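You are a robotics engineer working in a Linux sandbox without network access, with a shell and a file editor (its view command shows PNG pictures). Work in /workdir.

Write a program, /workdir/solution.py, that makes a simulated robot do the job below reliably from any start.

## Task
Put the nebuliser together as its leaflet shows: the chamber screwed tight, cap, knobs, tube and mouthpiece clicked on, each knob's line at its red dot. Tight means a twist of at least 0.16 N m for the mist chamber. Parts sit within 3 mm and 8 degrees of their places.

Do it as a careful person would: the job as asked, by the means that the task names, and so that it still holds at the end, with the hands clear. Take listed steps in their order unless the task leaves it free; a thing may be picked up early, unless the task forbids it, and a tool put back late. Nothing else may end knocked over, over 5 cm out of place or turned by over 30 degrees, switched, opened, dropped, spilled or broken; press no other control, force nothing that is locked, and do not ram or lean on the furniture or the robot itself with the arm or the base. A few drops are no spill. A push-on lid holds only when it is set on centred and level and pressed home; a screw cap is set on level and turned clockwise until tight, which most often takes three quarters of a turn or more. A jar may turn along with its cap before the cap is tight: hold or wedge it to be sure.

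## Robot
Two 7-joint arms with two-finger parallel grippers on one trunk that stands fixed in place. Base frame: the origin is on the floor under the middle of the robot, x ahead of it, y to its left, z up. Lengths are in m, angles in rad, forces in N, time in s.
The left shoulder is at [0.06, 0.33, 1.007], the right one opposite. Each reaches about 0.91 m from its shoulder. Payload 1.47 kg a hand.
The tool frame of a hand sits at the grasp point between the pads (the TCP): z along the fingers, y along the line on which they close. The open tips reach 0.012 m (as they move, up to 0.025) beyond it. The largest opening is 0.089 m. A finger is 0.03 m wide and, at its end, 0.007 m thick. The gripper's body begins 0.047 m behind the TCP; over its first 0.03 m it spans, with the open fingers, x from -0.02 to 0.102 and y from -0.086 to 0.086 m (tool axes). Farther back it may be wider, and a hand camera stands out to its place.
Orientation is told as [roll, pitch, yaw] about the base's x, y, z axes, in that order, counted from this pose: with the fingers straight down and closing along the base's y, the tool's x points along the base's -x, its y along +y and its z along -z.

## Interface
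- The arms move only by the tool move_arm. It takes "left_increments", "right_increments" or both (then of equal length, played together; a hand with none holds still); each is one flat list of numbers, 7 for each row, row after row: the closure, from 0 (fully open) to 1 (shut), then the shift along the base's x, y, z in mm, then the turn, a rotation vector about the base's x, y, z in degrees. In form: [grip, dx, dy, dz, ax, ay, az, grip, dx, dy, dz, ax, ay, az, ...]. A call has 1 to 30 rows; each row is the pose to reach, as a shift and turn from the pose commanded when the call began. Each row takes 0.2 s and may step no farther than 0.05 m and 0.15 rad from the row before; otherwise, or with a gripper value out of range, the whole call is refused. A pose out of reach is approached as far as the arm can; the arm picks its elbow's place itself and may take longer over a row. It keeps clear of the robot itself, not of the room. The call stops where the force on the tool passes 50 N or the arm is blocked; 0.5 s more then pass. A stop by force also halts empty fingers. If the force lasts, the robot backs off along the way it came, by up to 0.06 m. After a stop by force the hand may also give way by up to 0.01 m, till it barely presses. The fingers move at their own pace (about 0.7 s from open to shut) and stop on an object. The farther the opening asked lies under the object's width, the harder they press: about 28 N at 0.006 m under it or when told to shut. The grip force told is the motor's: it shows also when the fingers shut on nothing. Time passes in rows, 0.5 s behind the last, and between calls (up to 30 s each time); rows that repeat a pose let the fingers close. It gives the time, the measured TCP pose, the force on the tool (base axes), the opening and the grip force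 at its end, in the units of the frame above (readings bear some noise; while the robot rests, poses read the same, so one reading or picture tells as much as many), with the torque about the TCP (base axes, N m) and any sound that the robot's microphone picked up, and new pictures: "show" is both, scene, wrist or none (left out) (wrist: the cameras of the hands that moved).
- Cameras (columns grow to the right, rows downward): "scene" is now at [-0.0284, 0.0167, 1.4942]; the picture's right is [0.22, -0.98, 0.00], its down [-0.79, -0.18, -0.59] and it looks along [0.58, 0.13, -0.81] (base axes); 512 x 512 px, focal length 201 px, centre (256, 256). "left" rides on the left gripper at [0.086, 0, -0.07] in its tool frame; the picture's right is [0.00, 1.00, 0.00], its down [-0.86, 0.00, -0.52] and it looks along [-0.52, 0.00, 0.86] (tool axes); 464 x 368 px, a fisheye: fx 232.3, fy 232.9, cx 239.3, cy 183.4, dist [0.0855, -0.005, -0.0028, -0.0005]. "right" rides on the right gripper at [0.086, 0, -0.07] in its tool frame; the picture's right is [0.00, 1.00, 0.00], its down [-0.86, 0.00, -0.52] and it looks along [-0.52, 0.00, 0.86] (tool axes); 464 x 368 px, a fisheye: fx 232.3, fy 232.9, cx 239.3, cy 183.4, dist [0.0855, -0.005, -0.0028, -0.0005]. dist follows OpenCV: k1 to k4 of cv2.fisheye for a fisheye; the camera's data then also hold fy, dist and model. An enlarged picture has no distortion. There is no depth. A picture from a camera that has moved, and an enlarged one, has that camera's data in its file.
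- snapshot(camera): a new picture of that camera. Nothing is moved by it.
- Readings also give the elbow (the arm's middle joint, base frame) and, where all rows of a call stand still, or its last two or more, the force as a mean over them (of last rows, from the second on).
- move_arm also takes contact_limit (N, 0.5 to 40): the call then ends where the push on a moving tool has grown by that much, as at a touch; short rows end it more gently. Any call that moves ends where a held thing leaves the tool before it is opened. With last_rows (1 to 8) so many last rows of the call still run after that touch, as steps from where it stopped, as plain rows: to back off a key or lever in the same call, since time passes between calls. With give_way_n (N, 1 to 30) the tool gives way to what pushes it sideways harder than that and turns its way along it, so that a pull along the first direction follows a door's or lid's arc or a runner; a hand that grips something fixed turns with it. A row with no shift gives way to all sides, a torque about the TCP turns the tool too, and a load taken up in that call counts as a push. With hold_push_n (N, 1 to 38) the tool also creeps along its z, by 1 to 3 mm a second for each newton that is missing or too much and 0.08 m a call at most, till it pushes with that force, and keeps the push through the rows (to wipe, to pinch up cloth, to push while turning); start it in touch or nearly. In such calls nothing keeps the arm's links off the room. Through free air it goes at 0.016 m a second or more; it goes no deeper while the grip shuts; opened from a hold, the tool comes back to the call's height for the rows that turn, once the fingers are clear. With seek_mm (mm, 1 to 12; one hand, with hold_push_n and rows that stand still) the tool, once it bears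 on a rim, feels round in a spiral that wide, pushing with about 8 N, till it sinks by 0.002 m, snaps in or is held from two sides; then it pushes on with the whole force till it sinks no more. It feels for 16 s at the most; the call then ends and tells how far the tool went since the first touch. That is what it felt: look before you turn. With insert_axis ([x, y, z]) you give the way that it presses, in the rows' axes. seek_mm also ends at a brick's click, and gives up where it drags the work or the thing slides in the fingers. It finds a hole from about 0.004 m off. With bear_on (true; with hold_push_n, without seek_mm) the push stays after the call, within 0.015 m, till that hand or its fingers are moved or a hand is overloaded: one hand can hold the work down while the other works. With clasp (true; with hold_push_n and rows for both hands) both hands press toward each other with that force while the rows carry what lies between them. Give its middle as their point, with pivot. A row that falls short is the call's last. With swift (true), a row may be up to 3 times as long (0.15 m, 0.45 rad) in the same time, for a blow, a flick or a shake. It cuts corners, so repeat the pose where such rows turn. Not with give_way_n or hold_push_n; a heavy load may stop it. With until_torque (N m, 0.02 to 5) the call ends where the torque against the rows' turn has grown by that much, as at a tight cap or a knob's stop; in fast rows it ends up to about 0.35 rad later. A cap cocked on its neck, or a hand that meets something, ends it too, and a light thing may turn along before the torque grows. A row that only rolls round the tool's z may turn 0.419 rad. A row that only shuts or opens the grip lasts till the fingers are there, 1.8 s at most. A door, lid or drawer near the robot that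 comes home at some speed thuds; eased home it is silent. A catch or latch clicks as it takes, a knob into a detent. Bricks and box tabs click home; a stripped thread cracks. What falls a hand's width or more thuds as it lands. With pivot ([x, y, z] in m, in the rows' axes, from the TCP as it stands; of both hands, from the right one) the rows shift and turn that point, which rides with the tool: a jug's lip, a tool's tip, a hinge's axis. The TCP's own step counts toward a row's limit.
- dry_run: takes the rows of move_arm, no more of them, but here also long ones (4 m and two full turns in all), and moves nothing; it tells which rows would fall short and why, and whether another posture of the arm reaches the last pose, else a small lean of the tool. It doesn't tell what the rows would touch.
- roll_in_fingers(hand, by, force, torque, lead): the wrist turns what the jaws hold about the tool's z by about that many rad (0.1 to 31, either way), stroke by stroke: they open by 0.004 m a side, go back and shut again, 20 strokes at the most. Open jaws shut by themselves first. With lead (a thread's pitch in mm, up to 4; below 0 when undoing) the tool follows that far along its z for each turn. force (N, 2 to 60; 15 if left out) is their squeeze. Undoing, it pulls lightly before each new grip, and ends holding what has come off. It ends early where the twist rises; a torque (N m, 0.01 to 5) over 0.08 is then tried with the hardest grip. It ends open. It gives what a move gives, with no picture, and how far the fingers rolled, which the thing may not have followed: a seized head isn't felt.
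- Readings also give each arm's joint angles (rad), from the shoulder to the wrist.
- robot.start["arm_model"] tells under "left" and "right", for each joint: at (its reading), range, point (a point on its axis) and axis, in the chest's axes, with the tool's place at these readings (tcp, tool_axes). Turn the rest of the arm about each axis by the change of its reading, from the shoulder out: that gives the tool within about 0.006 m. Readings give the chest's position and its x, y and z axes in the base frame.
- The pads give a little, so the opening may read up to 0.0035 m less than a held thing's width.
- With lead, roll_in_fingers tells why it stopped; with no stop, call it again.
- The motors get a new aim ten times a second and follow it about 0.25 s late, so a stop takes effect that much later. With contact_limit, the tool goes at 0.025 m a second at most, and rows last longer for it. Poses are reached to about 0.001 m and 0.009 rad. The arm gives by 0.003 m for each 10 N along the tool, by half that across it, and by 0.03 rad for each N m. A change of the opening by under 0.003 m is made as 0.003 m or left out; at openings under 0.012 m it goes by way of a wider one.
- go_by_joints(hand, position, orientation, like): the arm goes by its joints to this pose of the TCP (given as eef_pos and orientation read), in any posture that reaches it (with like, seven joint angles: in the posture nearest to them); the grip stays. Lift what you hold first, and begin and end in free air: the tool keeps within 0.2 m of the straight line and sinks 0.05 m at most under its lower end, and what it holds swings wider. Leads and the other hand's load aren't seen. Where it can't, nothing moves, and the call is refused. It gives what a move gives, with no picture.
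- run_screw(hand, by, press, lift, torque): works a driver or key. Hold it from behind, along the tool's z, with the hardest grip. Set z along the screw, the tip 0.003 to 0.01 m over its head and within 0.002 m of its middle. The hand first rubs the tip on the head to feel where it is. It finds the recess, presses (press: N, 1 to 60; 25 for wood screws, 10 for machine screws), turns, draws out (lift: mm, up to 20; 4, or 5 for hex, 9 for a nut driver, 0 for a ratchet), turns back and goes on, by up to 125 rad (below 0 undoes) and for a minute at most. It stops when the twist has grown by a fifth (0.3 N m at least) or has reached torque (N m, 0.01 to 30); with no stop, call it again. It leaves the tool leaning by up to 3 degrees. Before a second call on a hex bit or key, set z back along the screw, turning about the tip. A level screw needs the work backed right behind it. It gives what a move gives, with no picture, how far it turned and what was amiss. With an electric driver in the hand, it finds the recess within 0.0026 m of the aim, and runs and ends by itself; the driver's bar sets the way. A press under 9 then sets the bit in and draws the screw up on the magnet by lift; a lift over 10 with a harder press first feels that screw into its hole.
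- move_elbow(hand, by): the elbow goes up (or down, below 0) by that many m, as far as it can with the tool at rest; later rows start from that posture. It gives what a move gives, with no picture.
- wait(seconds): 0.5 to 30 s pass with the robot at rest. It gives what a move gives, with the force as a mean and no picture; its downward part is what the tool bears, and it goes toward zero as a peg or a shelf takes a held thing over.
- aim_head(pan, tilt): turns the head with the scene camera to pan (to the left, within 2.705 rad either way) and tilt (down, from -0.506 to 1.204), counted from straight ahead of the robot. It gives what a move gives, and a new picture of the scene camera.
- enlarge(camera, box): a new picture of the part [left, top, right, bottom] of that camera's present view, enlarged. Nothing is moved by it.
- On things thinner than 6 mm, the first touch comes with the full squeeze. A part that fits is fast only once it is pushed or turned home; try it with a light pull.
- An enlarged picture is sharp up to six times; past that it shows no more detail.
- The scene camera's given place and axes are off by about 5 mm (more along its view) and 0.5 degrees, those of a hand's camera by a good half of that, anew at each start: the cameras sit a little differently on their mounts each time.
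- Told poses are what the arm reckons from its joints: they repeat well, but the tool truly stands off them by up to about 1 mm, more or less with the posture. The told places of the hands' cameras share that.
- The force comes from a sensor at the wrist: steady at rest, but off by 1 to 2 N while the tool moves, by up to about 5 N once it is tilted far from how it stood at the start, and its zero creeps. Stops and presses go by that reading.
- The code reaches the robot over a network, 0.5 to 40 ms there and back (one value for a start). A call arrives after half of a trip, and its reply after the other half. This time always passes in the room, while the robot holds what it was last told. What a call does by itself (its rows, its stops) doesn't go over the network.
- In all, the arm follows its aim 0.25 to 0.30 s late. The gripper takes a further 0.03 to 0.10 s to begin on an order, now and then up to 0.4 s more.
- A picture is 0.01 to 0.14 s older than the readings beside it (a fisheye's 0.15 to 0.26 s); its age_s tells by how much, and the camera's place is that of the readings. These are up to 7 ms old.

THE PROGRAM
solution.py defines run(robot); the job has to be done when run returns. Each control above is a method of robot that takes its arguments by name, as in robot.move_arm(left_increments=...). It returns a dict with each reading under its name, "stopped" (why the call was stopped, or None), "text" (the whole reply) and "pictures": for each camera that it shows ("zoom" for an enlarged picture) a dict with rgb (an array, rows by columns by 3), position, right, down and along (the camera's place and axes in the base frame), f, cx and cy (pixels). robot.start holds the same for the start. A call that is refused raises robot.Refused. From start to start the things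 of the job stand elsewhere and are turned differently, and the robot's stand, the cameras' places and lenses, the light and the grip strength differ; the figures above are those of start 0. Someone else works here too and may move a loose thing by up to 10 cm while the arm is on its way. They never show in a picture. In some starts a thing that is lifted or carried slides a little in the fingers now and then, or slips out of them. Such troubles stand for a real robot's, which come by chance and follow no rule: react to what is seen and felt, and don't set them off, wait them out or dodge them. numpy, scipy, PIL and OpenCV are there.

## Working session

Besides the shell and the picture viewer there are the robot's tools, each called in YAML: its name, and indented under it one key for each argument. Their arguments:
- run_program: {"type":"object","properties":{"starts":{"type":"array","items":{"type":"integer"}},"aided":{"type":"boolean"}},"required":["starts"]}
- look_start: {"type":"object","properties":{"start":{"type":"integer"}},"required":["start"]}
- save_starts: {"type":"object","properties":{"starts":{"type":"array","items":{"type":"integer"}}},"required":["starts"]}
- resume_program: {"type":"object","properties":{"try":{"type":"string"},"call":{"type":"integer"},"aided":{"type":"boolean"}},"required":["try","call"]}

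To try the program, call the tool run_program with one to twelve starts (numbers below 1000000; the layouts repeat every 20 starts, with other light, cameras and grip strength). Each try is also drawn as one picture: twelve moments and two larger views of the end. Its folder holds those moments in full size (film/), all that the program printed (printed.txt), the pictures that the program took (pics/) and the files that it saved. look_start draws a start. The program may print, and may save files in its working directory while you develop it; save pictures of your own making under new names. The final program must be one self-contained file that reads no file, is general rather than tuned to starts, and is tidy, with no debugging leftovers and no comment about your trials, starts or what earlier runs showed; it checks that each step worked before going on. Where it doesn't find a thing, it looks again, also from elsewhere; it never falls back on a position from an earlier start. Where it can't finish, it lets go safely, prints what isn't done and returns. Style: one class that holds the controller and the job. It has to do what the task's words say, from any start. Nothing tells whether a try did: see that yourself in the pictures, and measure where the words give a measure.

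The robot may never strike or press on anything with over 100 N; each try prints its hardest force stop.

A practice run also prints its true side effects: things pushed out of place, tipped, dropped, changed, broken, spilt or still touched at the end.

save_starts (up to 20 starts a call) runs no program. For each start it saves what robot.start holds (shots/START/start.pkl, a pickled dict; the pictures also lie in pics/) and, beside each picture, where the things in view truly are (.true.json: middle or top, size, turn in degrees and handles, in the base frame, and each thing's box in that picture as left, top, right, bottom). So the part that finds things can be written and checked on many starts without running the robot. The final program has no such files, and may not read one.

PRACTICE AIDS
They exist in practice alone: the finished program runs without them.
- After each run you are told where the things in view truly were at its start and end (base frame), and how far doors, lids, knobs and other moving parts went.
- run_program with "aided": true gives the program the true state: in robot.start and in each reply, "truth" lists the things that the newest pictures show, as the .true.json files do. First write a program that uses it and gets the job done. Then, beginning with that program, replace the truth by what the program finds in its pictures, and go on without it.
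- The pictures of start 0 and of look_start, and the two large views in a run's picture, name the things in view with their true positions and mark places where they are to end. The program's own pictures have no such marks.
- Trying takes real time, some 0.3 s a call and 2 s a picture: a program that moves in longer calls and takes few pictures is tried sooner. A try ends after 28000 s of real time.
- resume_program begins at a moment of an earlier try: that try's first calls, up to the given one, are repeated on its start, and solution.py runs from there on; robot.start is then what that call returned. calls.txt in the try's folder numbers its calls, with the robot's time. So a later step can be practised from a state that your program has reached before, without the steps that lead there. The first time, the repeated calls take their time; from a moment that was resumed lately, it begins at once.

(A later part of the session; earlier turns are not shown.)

View /tmp/m.png

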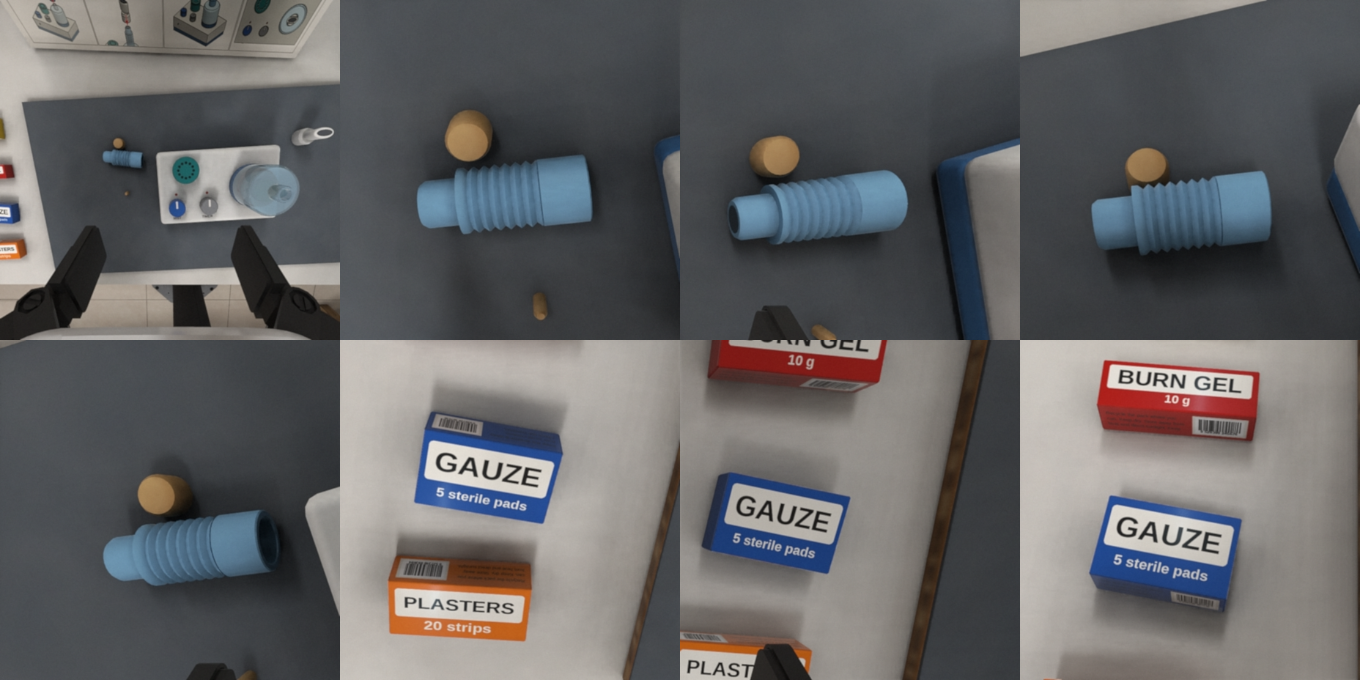

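```bash
cd /workdir && wc -l src/*.py && cat src/c_job.py
```

```text
  395 src/a_geo.py
  168 src/b_parts.py
  923 src/c_job.py
   81 src/z_dev.py
    4 src/z_run.py
 1571 total
SIDES = {"left": 1, "right": -1}
OTHER = {"left": "right", "right": "left"}
EASY_STRETCH = 260, 600
FREE_AIR = 1060
TOO_AWKWARD = 45
ATTEMPTS = 10
TIGHT = 0.4
HARDEST_PRESS = 42


class Trouble(Exception):
    """A step that did not work."""


class Assembler:
    """Drives the robot, one hand at a time, through the leaflet's steps."""

    def __init__(self, robot):
        self.robot = robot
        self.state = robot.start
        self.hand = "right"
        self.openings = dict.fromkeys(SIDES, FULL_OPENING)
        self.zero = np.zeros(6)
        self.mounts = {hand: np.eye(4) for hand in SIDES}
        self.offsets = {hand: np.zeros(3) for hand in SIDES}
        self.lenses = {hand: (np.linalg.inv(self.tool(hand)) @ make_view(picture).told, picture)
                       for hand, picture in robot.start["pictures"].items() if hand in SIDES}
        self.base = None
        self.board = None
        self.loose = {}
        self.fitted = []
        self.held = None
        self.hold = None
        self.left_at = None
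        self.fast = False
        self.mishaps = []

    # Readings

    def call(self, control, **arguments):
        reply = getattr(self.robot, control)(**arguments)
        if "left_eef_pos" in reply:
            self.state = reply
        self.fast = self.fast or any(sound in str(reply.get("heard")) for sound in ("snap", "click"))
        return reply

    def reading(self, name, hand=None):
        return np.array(self.state[f"{hand or self.hand}_{name}"], float)

    def tool(self, hand=None):
        axes = Rotation.from_euler("xyz", self.reading("orientation", hand)).as_matrix() @ np.diag([-1.0, 1, -1])
        return frame(self.reading("eef_pos", hand) * 1000 + self.offsets[hand or self.hand], axes)

    def shoulder(self, hand=None):
        return np.array([60, 330 * SIDES[hand or self.hand], 1007])

    def load(self):
        """Force and torque on the tool since it was last tared."""
        return np.r_[self.reading("force"), self.reading("ft_torque")] - self.zero

    def tare(self):
        self.zero = self.zero + self.load()

    def torque(self, centre):
        """The torque on the tool, taken about the centre."""
        load = self.load()
        return load[3:] + np.cross((self.tool()[:3, 3] - centre) / 1000, load[:3])

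    def aside(self, tool, hand=None):
        """How far the wrist is rolled from its middle with the tool at this pose, in degrees."""
        return wrapped(heading(tool) - bearing_of(tool[:3, 3] - self.shoulder(hand)))

    def strain(self, tool, hand=None):
        """By how much the arm is stretched too far, or below zero folded too much, with the tool at this pose."""
        length = stretch(self.shoulder(hand), tool)
        return length - np.clip(length, *EASY_STRETCH)

    # Motion

    def play(self, steps, **options):
        """Run one row for each step from the present pose; returns why it was stopped, if it was."""
        grip = 1 - self.openings[self.hand] / FULL_OPENING
        rows = [float(value) for step in steps for value in (grip, *step[:3], *np.degrees(step[3:]))]
        return self.call("move_arm", **{f"{self.hand}_increments": rows}, **options)["stopped"]

    def grips(self):
        """Whether the fingers press on something; slack ones are closed again first."""
        for _ in range(3):
            if self.reading("finger_force") < 1:
                self.play(np.zeros((3, 6)))
        return self.reading("finger_force") >= 1

    def move(self, *poses, opening=None, pace=35, rest=0, **options):
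        """Go through the poses, then stand for some rows; returns why it was stopped, if it was."""
        if opening is not None:
            self.openings[self.hand] = min(opening, FULL_OPENING)
        way = route([self.tool(), *(poses or [self.tool()])], pace)
        way += way[-1:] * rest
        for first in range(0, len(way) - 1, 30):
            stopped = self.play([step_between(way[first], pose) for pose in way[first + 1:first + 31]], **options)
            if self.held and not self.grips():
                raise Trouble(f"the {self.let_go().name} slipped out of the fingers")
            if stopped:
                return stopped
        return None

    def let_go(self):
        """Note that the held part is no longer in the fingers, and where it left them."""
        item, self.held, self.left_at = self.held, None, self.tool() @ self.hold
        return item

    def settle(self, pose, within=0.4):
        """Correct the tool's place until the fingertips are where the pose has them."""
        for _ in range(4):
            error = carry(pose, [0, 0, 30]) - carry(self.tool(), [0, 0, 30])
            if np.linalg.norm(error * [1, 1, 0.3]) < within:
                return
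            self.move(frame(0.8 * error) @ self.tool(), rest=1)
        if np.linalg.norm(error) > 3:
            raise Trouble(f"the {self.hand} hand does not get to its place")

    def travel(self, goal, opening=None):
        """Go to the goal high enough for the hand and its load to clear everything on the way."""
        start = self.tool()
        if len(route([start, goal], 3)) == 2 and opening in (None, self.openings[self.hand]):
            return
        points = hand_points(max(self.openings[self.hand], opening or 0))
        if self.held:
            points = np.vstack([points, carry(self.hold, envelope(self.held))])
        swing = self.aside(goal) - self.aside(start)
        for level in np.arange(min(start[2, 3], goal[2, 3]), max(start[2, 3], goal[2, 3]) + 250, 10):
            first, last = (raised(pose, max(level - pose[2, 3], 0)) for pose in (start, goal))
            begin, end = (pose @ frame(axes=turn("y", min(0, 35 - tilt_of(pose)))) for pose in (first, last))
            across = [first, begin, swung(begin, begin[:3, 3], swing / 2 if abs(swing) > 120 else 0), end, last]
            swept = np.vstack([carry(pose, points) for pose in route(across, 10)])
            if min(self.clearance(swept), swept[:, 2].min() - self.board[2, 3]) > 12:
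                break
        if self.clearance(carry(start, points)) < 4:
            self.move(first, pace=22)
        self.move(*across, goal, opening=opening, pace=22 if self.held else 35, rest=3)
        if len(route([self.tool(), goal], 10)) > 2:
            raise Trouble(f"the {self.hand} hand does not get to its place")

    def hover(self, goal):
        """Bring the open hand to the goal, or as near as it easily gets while it keeps clear of everything."""
        for _ in range(40):
            points = carry(goal, hand_points(FULL_OPENING))
            if self.clearance(points) < 15:
                goal = raised(goal, 10)
            else:
                excess = max(0, 10 - self.before_leaflet(points)) or self.strain(goal)
                goal = frame(np.clip(excess, -10, 10) * unit((self.shoulder() - goal[:3, 3]) * LEVEL)) @ goal
        try:
            self.travel(goal, FULL_OPENING)
        except Trouble:
            self.move(raised(self.tool(), max(0, FREE_AIR - self.tool()[2, 3])), rest=3)
            if self.clearance(carry(raised(self.tool(), -50), hand_points(FULL_OPENING))) < 30:
                raise
            self.unwind(raised(self.rest_pose(self.hand), 100))
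            self.travel(goal, FULL_OPENING)

    def unwind(self, goal):
        """Go to a goal in free air by the joints, into the posture that all the work starts from."""
        angles = Rotation.from_matrix(goal[:3, :3] @ np.diag([-1.0, 1, -1])).as_euler("xyz")
        self.call("go_by_joints", hand=self.hand, position=(goal[:3, 3] / 1000).tolist(),
                  orientation=angles.tolist(), like=[0, 0.3, 0, 1.9, 0, 0.7, 0])

    def rest_pose(self, hand):
        return leaning(np.array([620, 380 * SIDES[hand], 960]), 0, 15, FULL_OPENING)

    def use(self, hand):
        """Change the working hand, with the other one out of its way."""
        if hand != self.hand:
            for self.hand in (OTHER[hand], hand):
                self.hover(self.rest_pose(self.hand))

    def send_idle_hand(self, goal):
        held, self.held, self.hand = self.held, None, OTHER[self.hand]
        try:
            self.hover(goal)
        finally:
            self.held, self.hand = held, OTHER[self.hand]

    def watch(self, item):
        """Bring the idle hand to where its camera sees the part's seat from the side."""
        bearing = -115 * SIDES[self.hand]
        point = carry(self.seat(item), [0, 0, item.entry]) + turn("z", bearing) @ [190, 0, 70]
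        self.send_idle_hand(leaning(point, bearing, -22, FULL_OPENING))

    def bear(self, push, aim=None):
        """Bring the downward push to about this many newtons, with little push to the side and over the aim.

        The arm sags outward as it is loaded, the more the lower it reaches, so the step goes inward too.
        """
        force, tool = self.load()[:3], self.tool()
        outward = unit((tool[:3, 3] - self.shoulder()) * LEVEL)
        more = push - force[2]
        astray = 0 if aim is None else carry(tool, [0, 0, 30]) - carry(aim, [0, 0, 30])
        shift = (0.15 * force - 0.6 * astray) * LEVEL - more * (UP + 0.0014 * (1075 - tool[2, 3]) * outward)
        self.move(nudged(tool, np.r_[shift, 0.0018 * more * np.cross(UP, outward)]), pace=3, rest=2)

    def unload(self):
        """Take the push off the tool, and off a held part also that to the side."""
        for _ in range(6):
            force = self.load()[:3]
            if force[2] > 1.5:
                self.bear(max(0, force[2] - 20))
            elif self.held and np.linalg.norm(force * LEVEL) > 0.9:
                self.move(frame(0.35 * np.clip(force, -4, 4) * LEVEL) @ self.tool(), rest=2)
            else:
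                return

    # What is where

    def to_do(self):
        return list(PARTS.values())[len(self.fitted):]

    def spin(self, item, pose):
        """By how many degrees a part has to be turned to face as the leaflet shows."""
        return wrapped(heading(self.base) - heading(pose), item.period) if item.period else 0

    def sits(self, item, pose, gap):
        """Whether a part with this pose is on its seat, at most gap too high."""
        seat = self.seat(item)
        return (apart(pose, seat) < 3 and pose[2, 3] < seat[2, 3] + gap and slant(pose) < 6
                and abs(self.spin(item, pose)) < (7.5 if self.fast else 4.5))

    def seat(self, item):
        return self.base @ item.seat

    def things(self, but=None):
        """The parts that lie about or are fitted, with their poses."""
        poses = dict(self.loose, **{item.name: self.seat(item) for item in self.fitted})
        return [(PARTS[name], pose) for name, pose in poses.items() if not but or name != but.name]

    def covers(self, but=None):
        """The shapes and poses of all that may hide something from a camera."""
        in_hand = [(self.held, self.tool() @ self.hold)] if self.held and self.held is not but else []
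        return [(item.shape, pose) for item, pose in self.things(but) + in_hand]

    def clearance(self, points, but=None):
        """How near the points come to the base and the parts."""
        local = carry(np.linalg.inv(self.base), points)
        gaps = [np.maximum((abs(local[:, :2]) - BASE_HALF).max(axis=1), local[:, 2] - BASE_TOP)]
        posts = [(self.base @ frame(place), radius, height) for place, radius, height in BASE_POSTS]
        posts += [(pose, item.radius, item.height) for item, pose in self.things(but)]
        for pose, radius, height in posts:
            x, y, z = carry(np.linalg.inv(pose), points).T
            gaps.append(np.maximum(np.hypot(x, y) - radius, abs(z - height / 2) - height / 2))
        return np.min(gaps)

    def before_leaflet(self, points):
        """How near the points come to the leaflet that stands behind the board."""
        return BOARD_HALF[0] + 55 - carry(np.linalg.inv(self.board), points)[:, 0].max()

    # Seeing

    def look(self, point, radius, hand=None):
        """An enlarged view of the surroundings of a point from a hand's camera."""
        hand = hand or self.hand
        place, lens = self.lenses[hand]
        local = carry(np.linalg.inv(self.tool(hand) @ place), point)
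        matrix = np.array([[lens["f"], 0, lens["cx"]], [0, lens["fy"], lens["cy"]], [0, 0, 1]])
        pixel = cv2.fisheye.distortPoints((local[:2] / local[2]).reshape(1, 1, 2), matrix, np.array(lens["dist"]))
        size = int(np.clip(2 * radius * lens["f"] / np.linalg.norm(local), 78, 330))
        corner = np.clip(pixel[0, 0] - size / 2, 0, np.array(lens["rgb"].shape[1::-1]) - size).astype(int)
        reply = self.call("enlarge", camera=hand, box=[*corner.tolist(), *(corner + size).tolist()])
        fingers = [carry(self.tool(), finger_box(self.reading("grip_width") * 1000, side)) for side in (-1, 1)]
        return blanked(make_view(reply["pictures"]["zoom"], self.mounts[hand], self.offsets[hand]), fingers)

    def look_at(self, item, pose, margin=15, hand=None):
        return self.look(carry(pose, [0, 0, 0.6 * item.height]), max(item.radius, item.height / 3) + margin, hand)

    def look_at_base(self, margin=0):
        return self.look(carry(self.base, [0, 0, BASE_TOP]), BASE_HALF[1] + margin)

    def spot_base(self):
        """Find the base from the head: a bright box on a dark ground with the right fittings on top."""
        inner = grid(1, 1 / 3) * [45, 80, 0]
        outer = inner[(abs(inner[:, :2]) > [44, 79]).any(axis=1)] * [2.4, 1.35, 0]
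        places = grid(350, 10) + [700, 0, 784]
        for pan, tilt in ((0, 0.8), (0.3, 0.7), (-0.3, 0.9)):
            wide = make_view(self.call("aim_head", pan=pan, tilt=tilt)["pictures"]["scene"])
            light = np.log(wide.rgb.min(axis=2) + 8)
            boxes = []
            for angle in range(-90, 90, 10):
                box, ground = (sample(light, project(wide, places[:, None] + points @ turn("z", angle).T))
                               for points in (inner, outer))
                contrast = box.mean(axis=1) - ground.mean(axis=1) - box.std(axis=1)
                boxes.append((contrast.max(), angle, contrast.argmax()))
            _, angle, index = max(boxes)
            corner = np.clip(project(wide, places[index]) - 43, 0, len(light) - 86).astype(int)
            reply = self.call("enlarge", camera="scene", box=[*corner.tolist(), *(corner + 86).tolist()])
            guesses = [frame(places[index] - 34 * UP, turn("z", angle + flip + change))
                       for flip in (0, 180) for change in range(-10, 11, 2)]
            self.base, score = best_pose(make_view(reply["pictures"]["zoom"]), BASE, guesses, grid(36, 1.5))
            if score > 0.3:
                self.board = self.base @ BOARD
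                return
        raise Trouble("the base is not to be seen")

    def match_base(self, view, reach, depth):
        """The base's pose in a view, if it is within reach of where it is thought to be and depth along the view."""
< truncated lines 311-610 >
...  + self.awkwardness(hand, put, item, item.width + 12)
                        + tilt / 10 + (item.period == 180) * max(0, 38 - off_axis) + (hand != self.hand))
                choices.append((cost, hand, take))
        return cheapest(choices)

    def choose_turnover(self, item, pose):
        """The cost, hand, tool pose and form of the grasp that best takes a part to put it down nearer to upright."""
        choices = [(np.inf, None, None, None)]
        for flaw, form, take in pinches(item, pose):
            cost, hand = min((flaw + self.awkwardness(hand, take, item, form.width + 20), hand) for hand in SIDES)
            if cost < cheapest(choices)[0]:
                hold = np.linalg.inv(take) @ squared(item, pose, take)
                left = min((slant(put @ hold) for put in landings(form, hold)), default=np.inf)
                choices.append((cost + left / 3 + abs(tilt_of(take) - 20) / 30, hand, take, form))
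        return cheapest(choices)

    def effort(self, item, pose):
        """How hard it is to get a part from this pose onto its seat."""
        if slant(pose) < 5:
            return self.choose_grasp(item, pose)[0]
        return TOO_AWKWARD + self.choose_turnover(item, pose)[0]

    def approach(self, item, pose, take):
        """Bring the fingers over a part, open and ready to go down to the tool pose."""
        tips = carry(take, hand_points(item.width))[:, 2].min()
        self.travel(raised(take, highest(item, pose) + 17 - tips), item.width + 20)

    def take(self, item, pose, take):
        """Lower the fingers to the tool pose and close them on the part."""
        self.move(raised(take, self.tool()[2, 3] - 8 - take[2, 3]), rest=1)
        if self.move(take, contact_limit=5, rest=1):
            if self.tool()[2, 3] > take[2, 3] + 4:
                self.mishaps.append(take)
                raise Trouble(f"the fingers met something at the {item.name}")
            take = raised(self.tool(), 1.5)
        self.settle(take, 0.6)
        self.grip(item, pose)

    def grip(self, item, pose):
        self.tare()
        for _ in range(3):
            if not self.move(opening=item.width - item.squeeze, rest=2):
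                break
        if not self.grips() or self.reading("grip_width") * 1000 > item.width + 4:
            raise Trouble(f"the fingers did not get hold of the {item.name}")
        self.held, self.hold = item, np.linalg.inv(self.tool()) @ pose
        self.loose.pop(item.name, None)

    def pick(self, item, pose, take):
        """Take hold of a part with the tool pose, after a last look at it, and see how it sits in the fingers."""
        self.approach(item, pose, take)
        seen = self.measure(item)
        take = frame(seen[:3, 3] - pose[:3, 3]) @ take
        pose = squared(item, seen, take)
        self.take(item, pose, take)
        seen, share = self.seen_from_above(self.look_at(item, pose), item, pose)
        self.hold = np.linalg.inv(self.tool()) @ (seen if share > 0.35 else pose)

    def release(self, lift):
        self.move(opening=self.let_go().width + 12, rest=1)
        self.move(raised(self.tool(), lift), pace=15, rest=3)

    def put_down(self):
        """Rest the held part on a free place at the board's front, upright if the wrist allows it."""
        item, choices = self.held, []
        puts = landings(item, self.hold) or [frame(axes=leaning(np.zeros(3), 0, 20, 0)[:3, :3], origin=30 * UP)]
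        for bearing in range(-180, 180, 20):
            ways = []
            for put, y in product(puts, range(-200, 201, 50)):
                put = frame(carry(self.board, [-115, y, 0]), turn("z", bearing)) @ put
                room = self.clearance(middle_of(item, put @ self.hold)[None]) - np.hypot(item.radius, item.height / 2)
                lean = slant(put @ self.hold)
                ways.append((self.awkwardness(self.hand, put, item, item.width + 12) + max(0, 40 - room) ** 2 / 30
                             + lean / 3 + abs(wrapped(lean, 90)), put))
            choices.append(cheapest(ways))
        choices = sorted(choices, key=lambda choice: choice[0])[:10]
        _, put = cheapest([(cost + self.effort(item, put @ self.hold), put) for cost, put in choices])
        self.travel(raised(put, 18))
        self.tare()
        self.move(raised(put, -4), pace=2, contact_limit=2.5)
        self.release(item.height + 20)

    def rearrange(self, item, pose):
        """Take a part that lies or stands badly and put it down better."""
        cost, hand, take, form = self.choose_turnover(item, pose)
        if cost > 500:
            raise Trouble(f"the {item.name} lies where the hands cannot take it")
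        self.park()
        self.hand = hand
        self.pick(form, pose, take)
        self.lift(25)
        self.put_down()
        self.park()

    # Fitting

    def gap(self, seat):
        """How high the held part is above the seat."""
        return (self.tool() @ self.hold)[2, 3] - seat[2, 3]

    def over(self, seat, height):
        """The tool pose that holds the part this high above the seat, upright and facing the right way."""
        turned = heading(self.tool() @ self.hold) - heading(seat) + self.spin(self.held, self.tool() @ self.hold)
        return raised(seat, height) @ frame(axes=turn("z", turned)) @ np.linalg.inv(self.hold)

    def lower(self, seat):
        """Lower the held part, stepping off any rim that it meets; tells whether it got to the seat."""
        item, aim = self.held, seat[:3, 3] * LEVEL
        for _ in range(8):
            self.tare()
            for _ in range(5):
                self.move(raised(self.tool(), -3 - self.gap(seat)), pace=2, contact_limit=3)
                stall = self.gap(seat)
                if stall < item.proud + 2.5:
                    return True
                if not self.yields(seat):
                    break
            foot = (self.tool() @ self.hold)[:3, 3]
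            rim = unit(np.cross(UP, self.torque(foot))) * bool(item.ease) * (-1 if item.inner else 1)
            aim = (aim + foot * LEVEL + 1.5 * unit(rim + aim - foot * LEVEL)) / 2
            self.unload()
            if stall < item.proud + min(0.18 * item.entry, 5):
                return True
            self.move(raised(self.tool(), 3), pace=3)
            above = self.over(frame(aim - seat[:3, 3] * LEVEL) @ seat, stall + 2.5)
            self.move(above, rest=1)
            self.settle(above)
        return False

    def yields(self, seat):
        """Whether the held part goes down further under a gentle push."""
        stall = self.gap(seat)
        for push in range(4, self.held.ease + 1, 4):
            self.bear(push)
            if self.gap(seat) < stall - 1.2:
                return True
        return False

    def set_on(self, item):
        """Carry the held part to its seat and lower it until it rests there."""
        for _ in range(3 if item.ease else 1):
            above = self.over(self.seat(item), item.entry + 22)
            self.travel(frame(turn("z", heading(above)) @ [-30 - item.radius, 0, 0]) @ above)
            self.watch(item)
            seat = self.find_seat(item)
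            self.move(self.over(seat, item.entry + 22))
            if self.move(self.over(seat, item.entry + 8), contact_limit=4, rest=3):
                self.move(raised(self.tool(), 8), rest=3)
            self.check_hold()
            self.move(self.over(seat, item.entry + 3), rest=1)
            self.settle(self.over(seat, item.entry + 3))
            if self.lower(seat):
                return
            self.lift(item.entry + 22 - self.gap(seat))
        raise Trouble(f"the {item.name} does not go on")

    def lift(self, height):
        """Raise the held part, but let go of one that is stuck."""
        if self.move(raised(self.tool(), height), pace=5, contact_limit=7):
            self.move(raised(self.tool(), -3), pace=2)
            item = self.held
            self.release(item.height)
            raise Trouble(f"the {item.name} does not come up")

    def press_home(self, item, pose):
        """Press on the part's top with the fingertips, harder and harder, until it clicks."""
        away = self.tool()
        touch = fingertips_on(carry(pose, [0, 0, item.height]), heading(away))
        ready = raised(touch, item.proud + 6)
        self.move(raised(ready, 11), ready, opening=7, rest=4)
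        self.settle(ready, 0.8)
        self.tare()
        self.move(raised(touch, -4), pace=2, contact_limit=3)
        for _ in range(20):
            if self.fast or self.load()[2] > HARDEST_PRESS or self.tool()[2, 3] < touch[2, 3] - 5:
                break
            self.bear(self.load()[2] + 4, touch)
        self.unload()
        self.move(raised(self.tool(), 12), pace=12)
        self.move(away, opening=item.width + 30, rest=3)
        if not self.fast:
            raise Trouble(f"the {item.name} does not click")

    def screw_tight(self, item):
        """Turn the held chamber clockwise, stroke by stroke, until it is tight."""
        def twist():
            return self.torque(centre)[2]

        centre = (self.tool() @ self.hold)[:3, 3] * LEVEL + self.seat(item)[:3, 3] * UP
        first = 40 - 30 * SIDES[self.hand]
        for stroke in range(16):
            self.bear(6 if stroke < 2 else 3)
            angles = np.arange(5, heading(self.tool()) - first + 81, 5)
            if self.move(*[swung(self.tool(), centre, -angle) for angle in angles], until_torque=0.16) or twist() > 0.2:
                while twist() < TIGHT and heading(self.tool()) > first - 88:
                    self.move(swung(self.tool(), centre, -2 if twist() < 0.35 else -1), rest=2)
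            if twist() >= TIGHT:
                self.move(swung(self.tool(), centre, 1.8 * twist()), rest=1)
                self.unload()
                self.fast = True
                return
            self.unload()
            self.move(opening=self.let_go().width + 12)
            point = centre + UP * (item.pinch + 3)
            way = [leaning(point, bearing, 27, item.width) for bearing in np.linspace(heading(self.tool()), first, 14)]
            self.move(*way, rest=3)
            pose, share = self.seen_from_above(self.look_at(item, self.left_at), item, self.left_at)
            pose = pose if share > 0.35 else self.left_at
            shift = (pose[:3, 3] - centre) * LEVEL
            centre, self.base = centre + shift, frame(shift) @ self.base
            self.settle(frame(shift) @ way[-1], 0.6)
            self.grip(item, pose)
        raise Trouble(f"the {item.name} does not get tight")

    def inspect(self, item, gap):
        """Check from above and from the side that the part sits on its seat; returns its pose there."""
        seat = self.seat(item)
        side, clear = self.seen_from_side(self.look_at(item, seat, 25, OTHER[self.hand]), item, seat, 8)
        pose, share = self.seen_from_above(self.look_at(item, seat), item, raised(seat, gap))
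        pose = raised(pose, -gap)
        if share < 0.3 or not self.sits(item, raised(pose, (clear > 0.5) * (side - seat)[2, 3]), gap + 3):
            raise Trouble(f"the {item.name} does not sit right")
        return pose

    def make_ready(self, item):
        """Find a part, and turn or move it until it can be taken to its seat; returns its pose."""
        pose = self.find(item)
        for _ in range(4):
            if self.sits(item, pose, item.proud + 3.5) or self.effort(item, pose) < TOO_AWKWARD:
                break
            self.rearrange(item, pose)
            pose = self.find(item)
            if slant(pose) < 5:
                break
        if slant(pose) >= 5:
            raise Trouble(f"the {item.name} does not stand up")
        return pose

    def fit(self, item):
        """Make one attempt at a step of the leaflet, from wherever the last one has left the part."""
        pose = self.make_ready(item)
        seated = self.sits(item, pose, item.proud + 3.5)
        if seated and (self.fast or not (item.clicks or item.screws)):
            return
        _, hand, take = self.choose_grasp(item, pose)
        self.use(hand)
        if seated or (pose[1, 3] - self.seat(item)[1, 3]) * SIDES[hand] > 60:
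            self.watch(item)
        else:
            self.send_idle_hand(self.rest_pose(OTHER[hand]))
        if seated and item.clicks:
            self.approach(item, pose, take)
            self.press_home(item, raised(pose, self.seat(item)[2, 3] - pose[2, 3]))
        else:
            self.pick(item, pose, take)
            if not seated:
                self.lift(20 + item.entry * (apart(pose, self.seat(item)) < 5))
                self.fast = False
                self.set_on(item)
            if item.screws:
                self.screw_tight(item)
            self.unload()
            self.release(item.height - item.pinch + 30)
            if item.clicks and not self.fast:
                self.press_home(item, self.inspect(item, item.proud))
        self.inspect(item, 0)

    # The job

    def park(self):
        for self.hand in (self.hand, OTHER[self.hand]):
            if self.board is not None:
                self.hover(self.rest_pose(self.hand))
            self.unwind(self.rest_pose(self.hand))

    def prepare(self):
        """Find the base and the parts, and bring the two arms and their cameras to agree on them."""
        self.park()
        self.spot_base()
        for hand in SIDES:
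            self.use(hand)
            base = self.calibrate()
            if hand == "left":
                self.base, self.board = base, base @ BOARD
            self.offsets[hand] += self.base[:3, 3] - base[:3, 3]
            self.survey(carry(self.board, [0, 160 * SIDES[hand], 0]))

    def recover(self):
        """Get the hands empty and clear of the work."""
        if self.held:
            self.lift(20)
            self.put_down()
        else:
            self.move(opening=self.reading("grip_width") * 1000 + 10)
        self.park()

    def attempt(self, step, *arguments):
        """Try a step until it works; tells whether it did."""
        for count in range(ATTEMPTS):
            try:
                if count:
                    self.recover()
                step(*arguments)
                return True
            except (Trouble, self.robot.Refused) as trouble:
                print(f"Trouble: {trouble}.")
        return False

    def run(self):
        if self.attempt(self.prepare):
            for item in self.to_do():
                self.fast, self.left_at, self.mishaps = False, None, []
                if not self.attempt(self.fit, item):
                    break
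                self.loose.pop(item.name, None)
                self.fitted.append(item)
        self.attempt(self.recover)
        if self.to_do():
            print("Not fitted:", ", ".join(item.name for item in self.to_do()))
        else:
            print("The nebuliser is put together.")
```

```bash
cd /workdir && cat src/b_parts.py && cat off.py build.py
```

```text
def disc(radius, height, place=None):
    """A flat round mark."""
    return lathe([(radius + 0.1, height), (radius, height), (0, height)], place, marked=(1,), clear=True)


def oval(along, across=1.0):
    return np.diag([along, across, 1, 1])


def shaft(y):
    return lathe([(0, 52), (3, 52), (3, 61.5), (2.2, 63.3), (0, 63.3)], frame((-26, y, 0)))


def part(name, shape, tint, width, pinch, belly, squeeze, seat, entry,
         bore=0, mate=None, inner=False, ease=8, proud=0, clicks=False, screws=False, period=0,
         reversible=False, gripped=None):
    """One part of the leaflet.

    tint: its colour against the board's (red and blue over green, brightness; logarithms)
    width, squeeze: how wide it is between the fingers, and by how much they close under that
    pinch, belly: the heights at which it is taken to be fitted and to be turned over
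    seat, entry: where its foot ends up in the base's frame, and how far above that it first meets something
    bore: the radius of the hole in its foot
    mate, inner: the part that centres it, and whether it goes into its seat rather than over it
    ease: the push that may be used to get it on, in newtons
    proud: how far above its seat it rests when it is only set on
    period: the turn after which it looks the same again, 0 for a round one
    reversible: whether its two ends are alike
    gripped: its shape between fingers that close along y, for a soft part
    """
    corners = np.vstack([piece.profile for piece in shape if piece.solid.any()])
    mouth = [disc(bore, 0.2, frame(axes=turn("x", 180)))] if bore else None
    return SimpleNamespace(name=name, shape=shape, tint=tint, width=width, pinch=pinch, belly=belly, squeeze=squeeze,
                           seat=frame(seat), entry=entry, mouth=mouth, mate=mate, inner=inner, ease=ease, proud=proud,
                           clicks=clicks, screws=screws, period=period, reversible=reversible, gripped=gripped or shape,
                           corners=corners, radius=corners[:, 0].max(), height=corners[:, 1].max())


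def middle_of(item, pose):
    return carry(pose, [0, 0, item.height / 2])


def envelope(item):
    """Points on the two ends of the cylinder that just holds a part."""
    end = unit(grid(1, 0.5)) * (item.radius + 2)
    return np.vstack([end, end + UP * item.height])


def lowest(item, pose):
    return pose[2, 3] + (item.corners @ [-np.hypot(*pose[:2, 2]), pose[2, 2]]).min()


def highest(item, pose):
    return pose[2, 3] + (item.corners @ [np.hypot(*pose[:2, 2]), pose[2, 2]]).max()


def resting(item, place, axes):
    """The pose with these axes in which a part touches the ground, its middle over the place."""
    pose = frame(place - axes[:, 2] * item.height / 2, axes)
    return raised(pose, place[2] - lowest(item, pose))


def flipped(item, pose):
    return pose @ frame(UP * item.height, turn("y", 180))


def squared(item, pose, tool):
    """The pose that closing fingers give a part: square to them, unless they take it by its ends."""
    axis, across = pose[:3, 2], tool[:3, 1]
    if abs(axis @ across) > 0.7:
        return pose
    square = unit(axis - (axis @ across) * across)
    pose = tipped(pose, carry(pose, [0, 0, item.belly]), np.cross(axis, square))
    return pose if item.period else frame(pose[:3, 3], np.column_stack([np.cross(across, square), across, square]))


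def pinches(item, pose):
    """Ways to take a part however it lies: how poor the hold is, the part as it fills the fingers, the tool pose."""
    for bearing in bearing_of(pose[:3, 2]) + np.arange(0, 360, 15):
        skew = abs(pose[:3, 2] @ turn("z", bearing)[:, 1])
        if skew < 0.27:
            form, flaw = item, 30 * skew
        elif skew > 0.97 and item.height < FULL_OPENING - 20:
            form, flaw = altered(item, width=item.height, belly=item.height / 2), 8
        else:
            continue
        for tilt, shift in product(range(-25, 76, 5), (0, 9, 18)):
            take = leaning(carry(pose, [0, 0, form.belly]), bearing, tilt, form.width) @ frame((-shift, 0, 4))
            tips = carry(take, hand_points(form.width))[:, 2].min()
            rise = max(0, lowest(item, pose) + 1.5 - tips)
            if rise < 7:
                yield flaw + rise ** 2 / 2, form, raised(take, rise)
            if (tilt, shift) in ((0, 9), (5, 0), (10, 0)) and (form is not item or abs(pose[2, 2]) > 0.94):
                yield flaw + 25 + tilt, form, raised(take, highest(item, pose) - 5 - tips)


def landings(item, hold):
    """Tool poses that rest a held part on the origin, upright or else lying, with the hand off the ground."""
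    found = []
    for tilt in (upright_tilt(hold), *range(-25, 76, 10)):
        if -31 < tilt < 78:
            pose = resting(item, np.zeros(3), (leaning(np.zeros(3), 0, tilt, item.width) @ hold)[:3, :3])
            put = pose @ np.linalg.inv(hold)
            if (slant(pose) < 5 or abs(slant(pose) - 90) < 14) and carry(put, hand_points(item.width))[:, 2].min() > 0:
                found.append(put)
    return found


# Frames of the base and the parts: origin under the middle of the foot, z up, x toward the base's back.
BASE = [
    disc(1.85, 52.2, frame((-8, 64, 0))), disc(1.85, 52.2, frame((-8, 18, 0))), shaft(64), shaft(18),
    lathe([(14.5, 52), (14.5, 60), (11.4, 60), (11.4, 52)], frame((28, 50, 0)), marked=(1, 2)),
    lathe([(26.4, 52), (26.4, 68), (22.4, 68), (22.4, 52)], frame((0, -45, 0)), marked=(2,)),
    disc(7.9, 52.5, frame((28, 50, 0))), disc(11, 52.5, frame((0, -45, 0))),
]
HOUSING = [lathe([(0, 0), (radius, 0), (radius, 51), (0, 51)], frame((x * (55 - radius), y * (90 - radius), 0)))
           for radius, x in ((55, 0), (18, -1), (18, 1)) for y in (-1, 0, 1)]
BASE_HALF = np.array([55, 90])
BASE_TOP = 52
BASE_POSTS = [((0, -45, 0), 27, 68), ((28, 50, 0), 15, 60), ((-26, 64, 0), 4, 64), ((-26, 18, 0), 4, 64)]
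BOARD = frame((-10, 0, 0))
BOARD_HALF = np.array([160, 310])
BOARD_THICKNESS = 11
ATTITUDES = [turn("z", bearing) @ turn("y", lean) for lean in (0, 20, 40, 60, 77, 90, 100, 120, 140, 160, 180)
             for bearing in np.linspace(0, 360, 1 + int(23.5 * np.sin(np.radians(lean))), endpoint=False)]
FILTER = [(0, 0), (9.3, 0), (11, 1.8), (11, 20), (9.7, 21.3), (0, 21.3)]
KNOB = [lathe([(0, 0), (12, 0), (12, 15.6), (11, 16.6), (0, 16.6)], marked=(1, 3)),
        lathe([(0, 1), (1.2, 1), (1.2, 11.3), (0, 11.3)], frame((0, 0, 16.9), turn("y", 90)) @ oval(0.2), clear=True)]
PARTS = {item.name: item for item in [
    part("air filter", [lathe(FILTER, marked=(1, 4))], gripped=[lathe(FILTER, oval(1.03, 0.9), marked=(4,))],
         tint=(0.17, -0.72, 0.75), width=22, pinch=11, belly=11, squeeze=3,
         seat=(28, 50, 52), entry=8, inner=True, ease=0, proud=1.5, reversible=True),
    part("filter cap", [lathe([(0, 0), (18, 0), (18, 23.7), (17, 24.7), (0, 24.7)], marked=(1, 3))],
         tint=(-0.87, -0.04, 0.18), width=36, pinch=10, belly=12, squeeze=9,
         seat=(28, 50, 52), entry=21.3, bore=15.1, proud=2, clicks=True),
    part("mist knob", KNOB,
         tint=(-0.48, 0.49, 0.53), width=24, pinch=6, belly=8.5, squeeze=9,
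         seat=(-26, 64, 52), entry=11.5, bore=3.3, proud=2, clicks=True, period=360),
    part("timer knob", KNOB,
         tint=(0.05, -0.03, 0.42), width=24, pinch=6, belly=8.5, squeeze=9,
         seat=(-26, 18, 52), entry=11.5, bore=3.3, proud=2, clicks=True, period=360),
    part("cup holder ring", [lathe([(18.4, 5), (18.4, 0), (20.5, 0), (22, 1.5), (22, 5), (25.8, 5), (25.8, 14.7),
                                    (18.4, 14.7), (18.4, 5)], marked=(1, 7))],
         tint=(0.76, -0.74, 0.5), width=51.6, pinch=8.5, belly=10, squeeze=4,
         seat=(0, -45, 63), entry=5, inner=True),
    part("medicine cup", [lathe([(0, 0), (16.2, 0), (18, 2), (18, 22.3), (23, 22.3), (23, 31), (15, 31), (15, 3),
                                 (3, 3), (3, 24.8), (2, 26.8), (0, 26.8)], marked=(6, 10))],
         tint=(0.07, -0.08, 0.7), width=46, pinch=25, belly=26.5, squeeze=4,
         seat=(0, -45, 55.6), entry=22.3, inner=True),
    part("green baffle", [lathe([(0, 0), (6.6, 0), (6.6, 31.2), (13.5, 31.2), (13.5, 40.5), (5.7, 43.7), (0, 44)])],
         tint=(-0.53, -0.51, 0.17), width=27, pinch=28, belly=35, squeeze=4,
         seat=(0, -45, 60), entry=26.6, mate="medicine cup"),
    part("mist chamber", [lathe([(0, 0), (30.2, 0), (30.2, 14), (30, 14.3), (30, 58.1), (26.9, 62.3), (9, 62.3),
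                                 (9, 78.5), (8, 80), (6, 80), (0, 80)], marked=(2, 9))],
         tint=(-0.08, 0.05, 0.65), width=60, pinch=35, belly=35, squeeze=10,
         seat=(0, -45, 52), entry=51, proud=8, screws=True),
    part("ribbed tube", [lathe([(0, 0), (12.5, 0), (12.5, 47.6), (9, 47.6), (9, 61), (7.3, 62.7), (6, 62.7),
                                (0, 62.7)], marked=(6,))],
         tint=(-0.23, 0.14, 0.3), width=25, pinch=28, belly=26, squeeze=9,
         seat=(0, -45, 115.8), entry=16.2, mate="mist chamber", proud=2, clicks=True),
    part("mouthpiece", [lathe([(0, 0), (12.6, 0), (12.6, 16), (11.2, 22), (0, 22)]),
                        lathe([(0, 22), (11.1, 22), (13.1, 28), (14, 47), (12.6, 48.7), (0, 48.7)], oval(0.55)),
                        disc(11, 48.9, oval(0.42))],
         tint=(0.05, -0.06, 0.7), width=25.2, pinch=6, belly=12, squeeze=9,
         seat=(0, -45, 164), entry=14.5, mate="ribbed tube", ease=12, proud=5.5, clicks=True, period=180),
]}
exec(''.join(open('src/'+f).read() for f in('a_geo.py','b_parts.py','c_job.py')))
import pickle,glob,time
from v2 import tile
np.set_printoptions(precision=2,suppress=True,linewidth=190)
def load(f):
    d=pickle.load(open(f,'rb')); p=d['pic']; p['rgb']=cv2.imdecode(p['rgb'],1)
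    s=Assembler.__new__(Assembler); vars(s).update(d['state']); s.fitted=[PARTS[n] for n in s.fitted]; s.held=s.held and PARTS[s.held]; vars(s).setdefault('offsets',dict.fromkeys(SIDES,0))
    cam=min(SIDES,key=lambda h:np.linalg.norm(carry(s.tool(h),[86,0,-70])-np.array(p['position'])*1000))
    s.mishaps=[]; s.view=blanked(make_view(p,s.mounts[cam],s.offsets[cam]),[carry(s.tool(),finger_box(s.reading('grip_width')*1000,k)) for k in (-1,1)]); s.who=d['who']; s.T=d['T']; s.cam=cam; s.f=f; s.pic=p
    return s
def true(s,n):
    t=s.T[n]; return frame([t['centre'][0]*1000,t['centre'][1]*1000,t['foot_top_z'][0]*1000],turn('z',t['yaw']+90))
def draw(v,items,size=300,covers=()):
    im=cv2.resize(v.rgb.astype(np.uint8),None,fx=2,fy=2)
    for S,pose in items:
        for u in outline(v,S,pose,1.5,covers)[1]: cv2.circle(im,tuple(np.rint((u*2+.5)*8).astype(int)),14,(255,0,255),-1,cv2.LINE_AA,3)
    return cv2.resize(im,(size,size),interpolation=cv2.INTER_AREA)
import sys,pickle,zlib,base64,re
src=''.join(open('src/'+f).read() for f in('a_geo.py','b_parts.py','c_job.py'))
if 'final' in sys.argv: src+=open('src/z_run.py').read()
else:
    R=None
    for a in sys.argv[1:]:
        if a.endswith('.pkl'):
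            d=pickle.load(open(a,'rb')); d=d['state'] if 'pic' in d else d
            d['at']=int(a[-8:-4]); R=base64.b64encode(zlib.compress(pickle.dumps(d)))
    src+='\nRESUME=%r\n'%R+open('src/z_dev.py').read()+''.join(open(a).read() for a in sys.argv[1:] if a.endswith('.py'))
open('solution.py','w').write(src); compile(src,'solution.py','exec')
```

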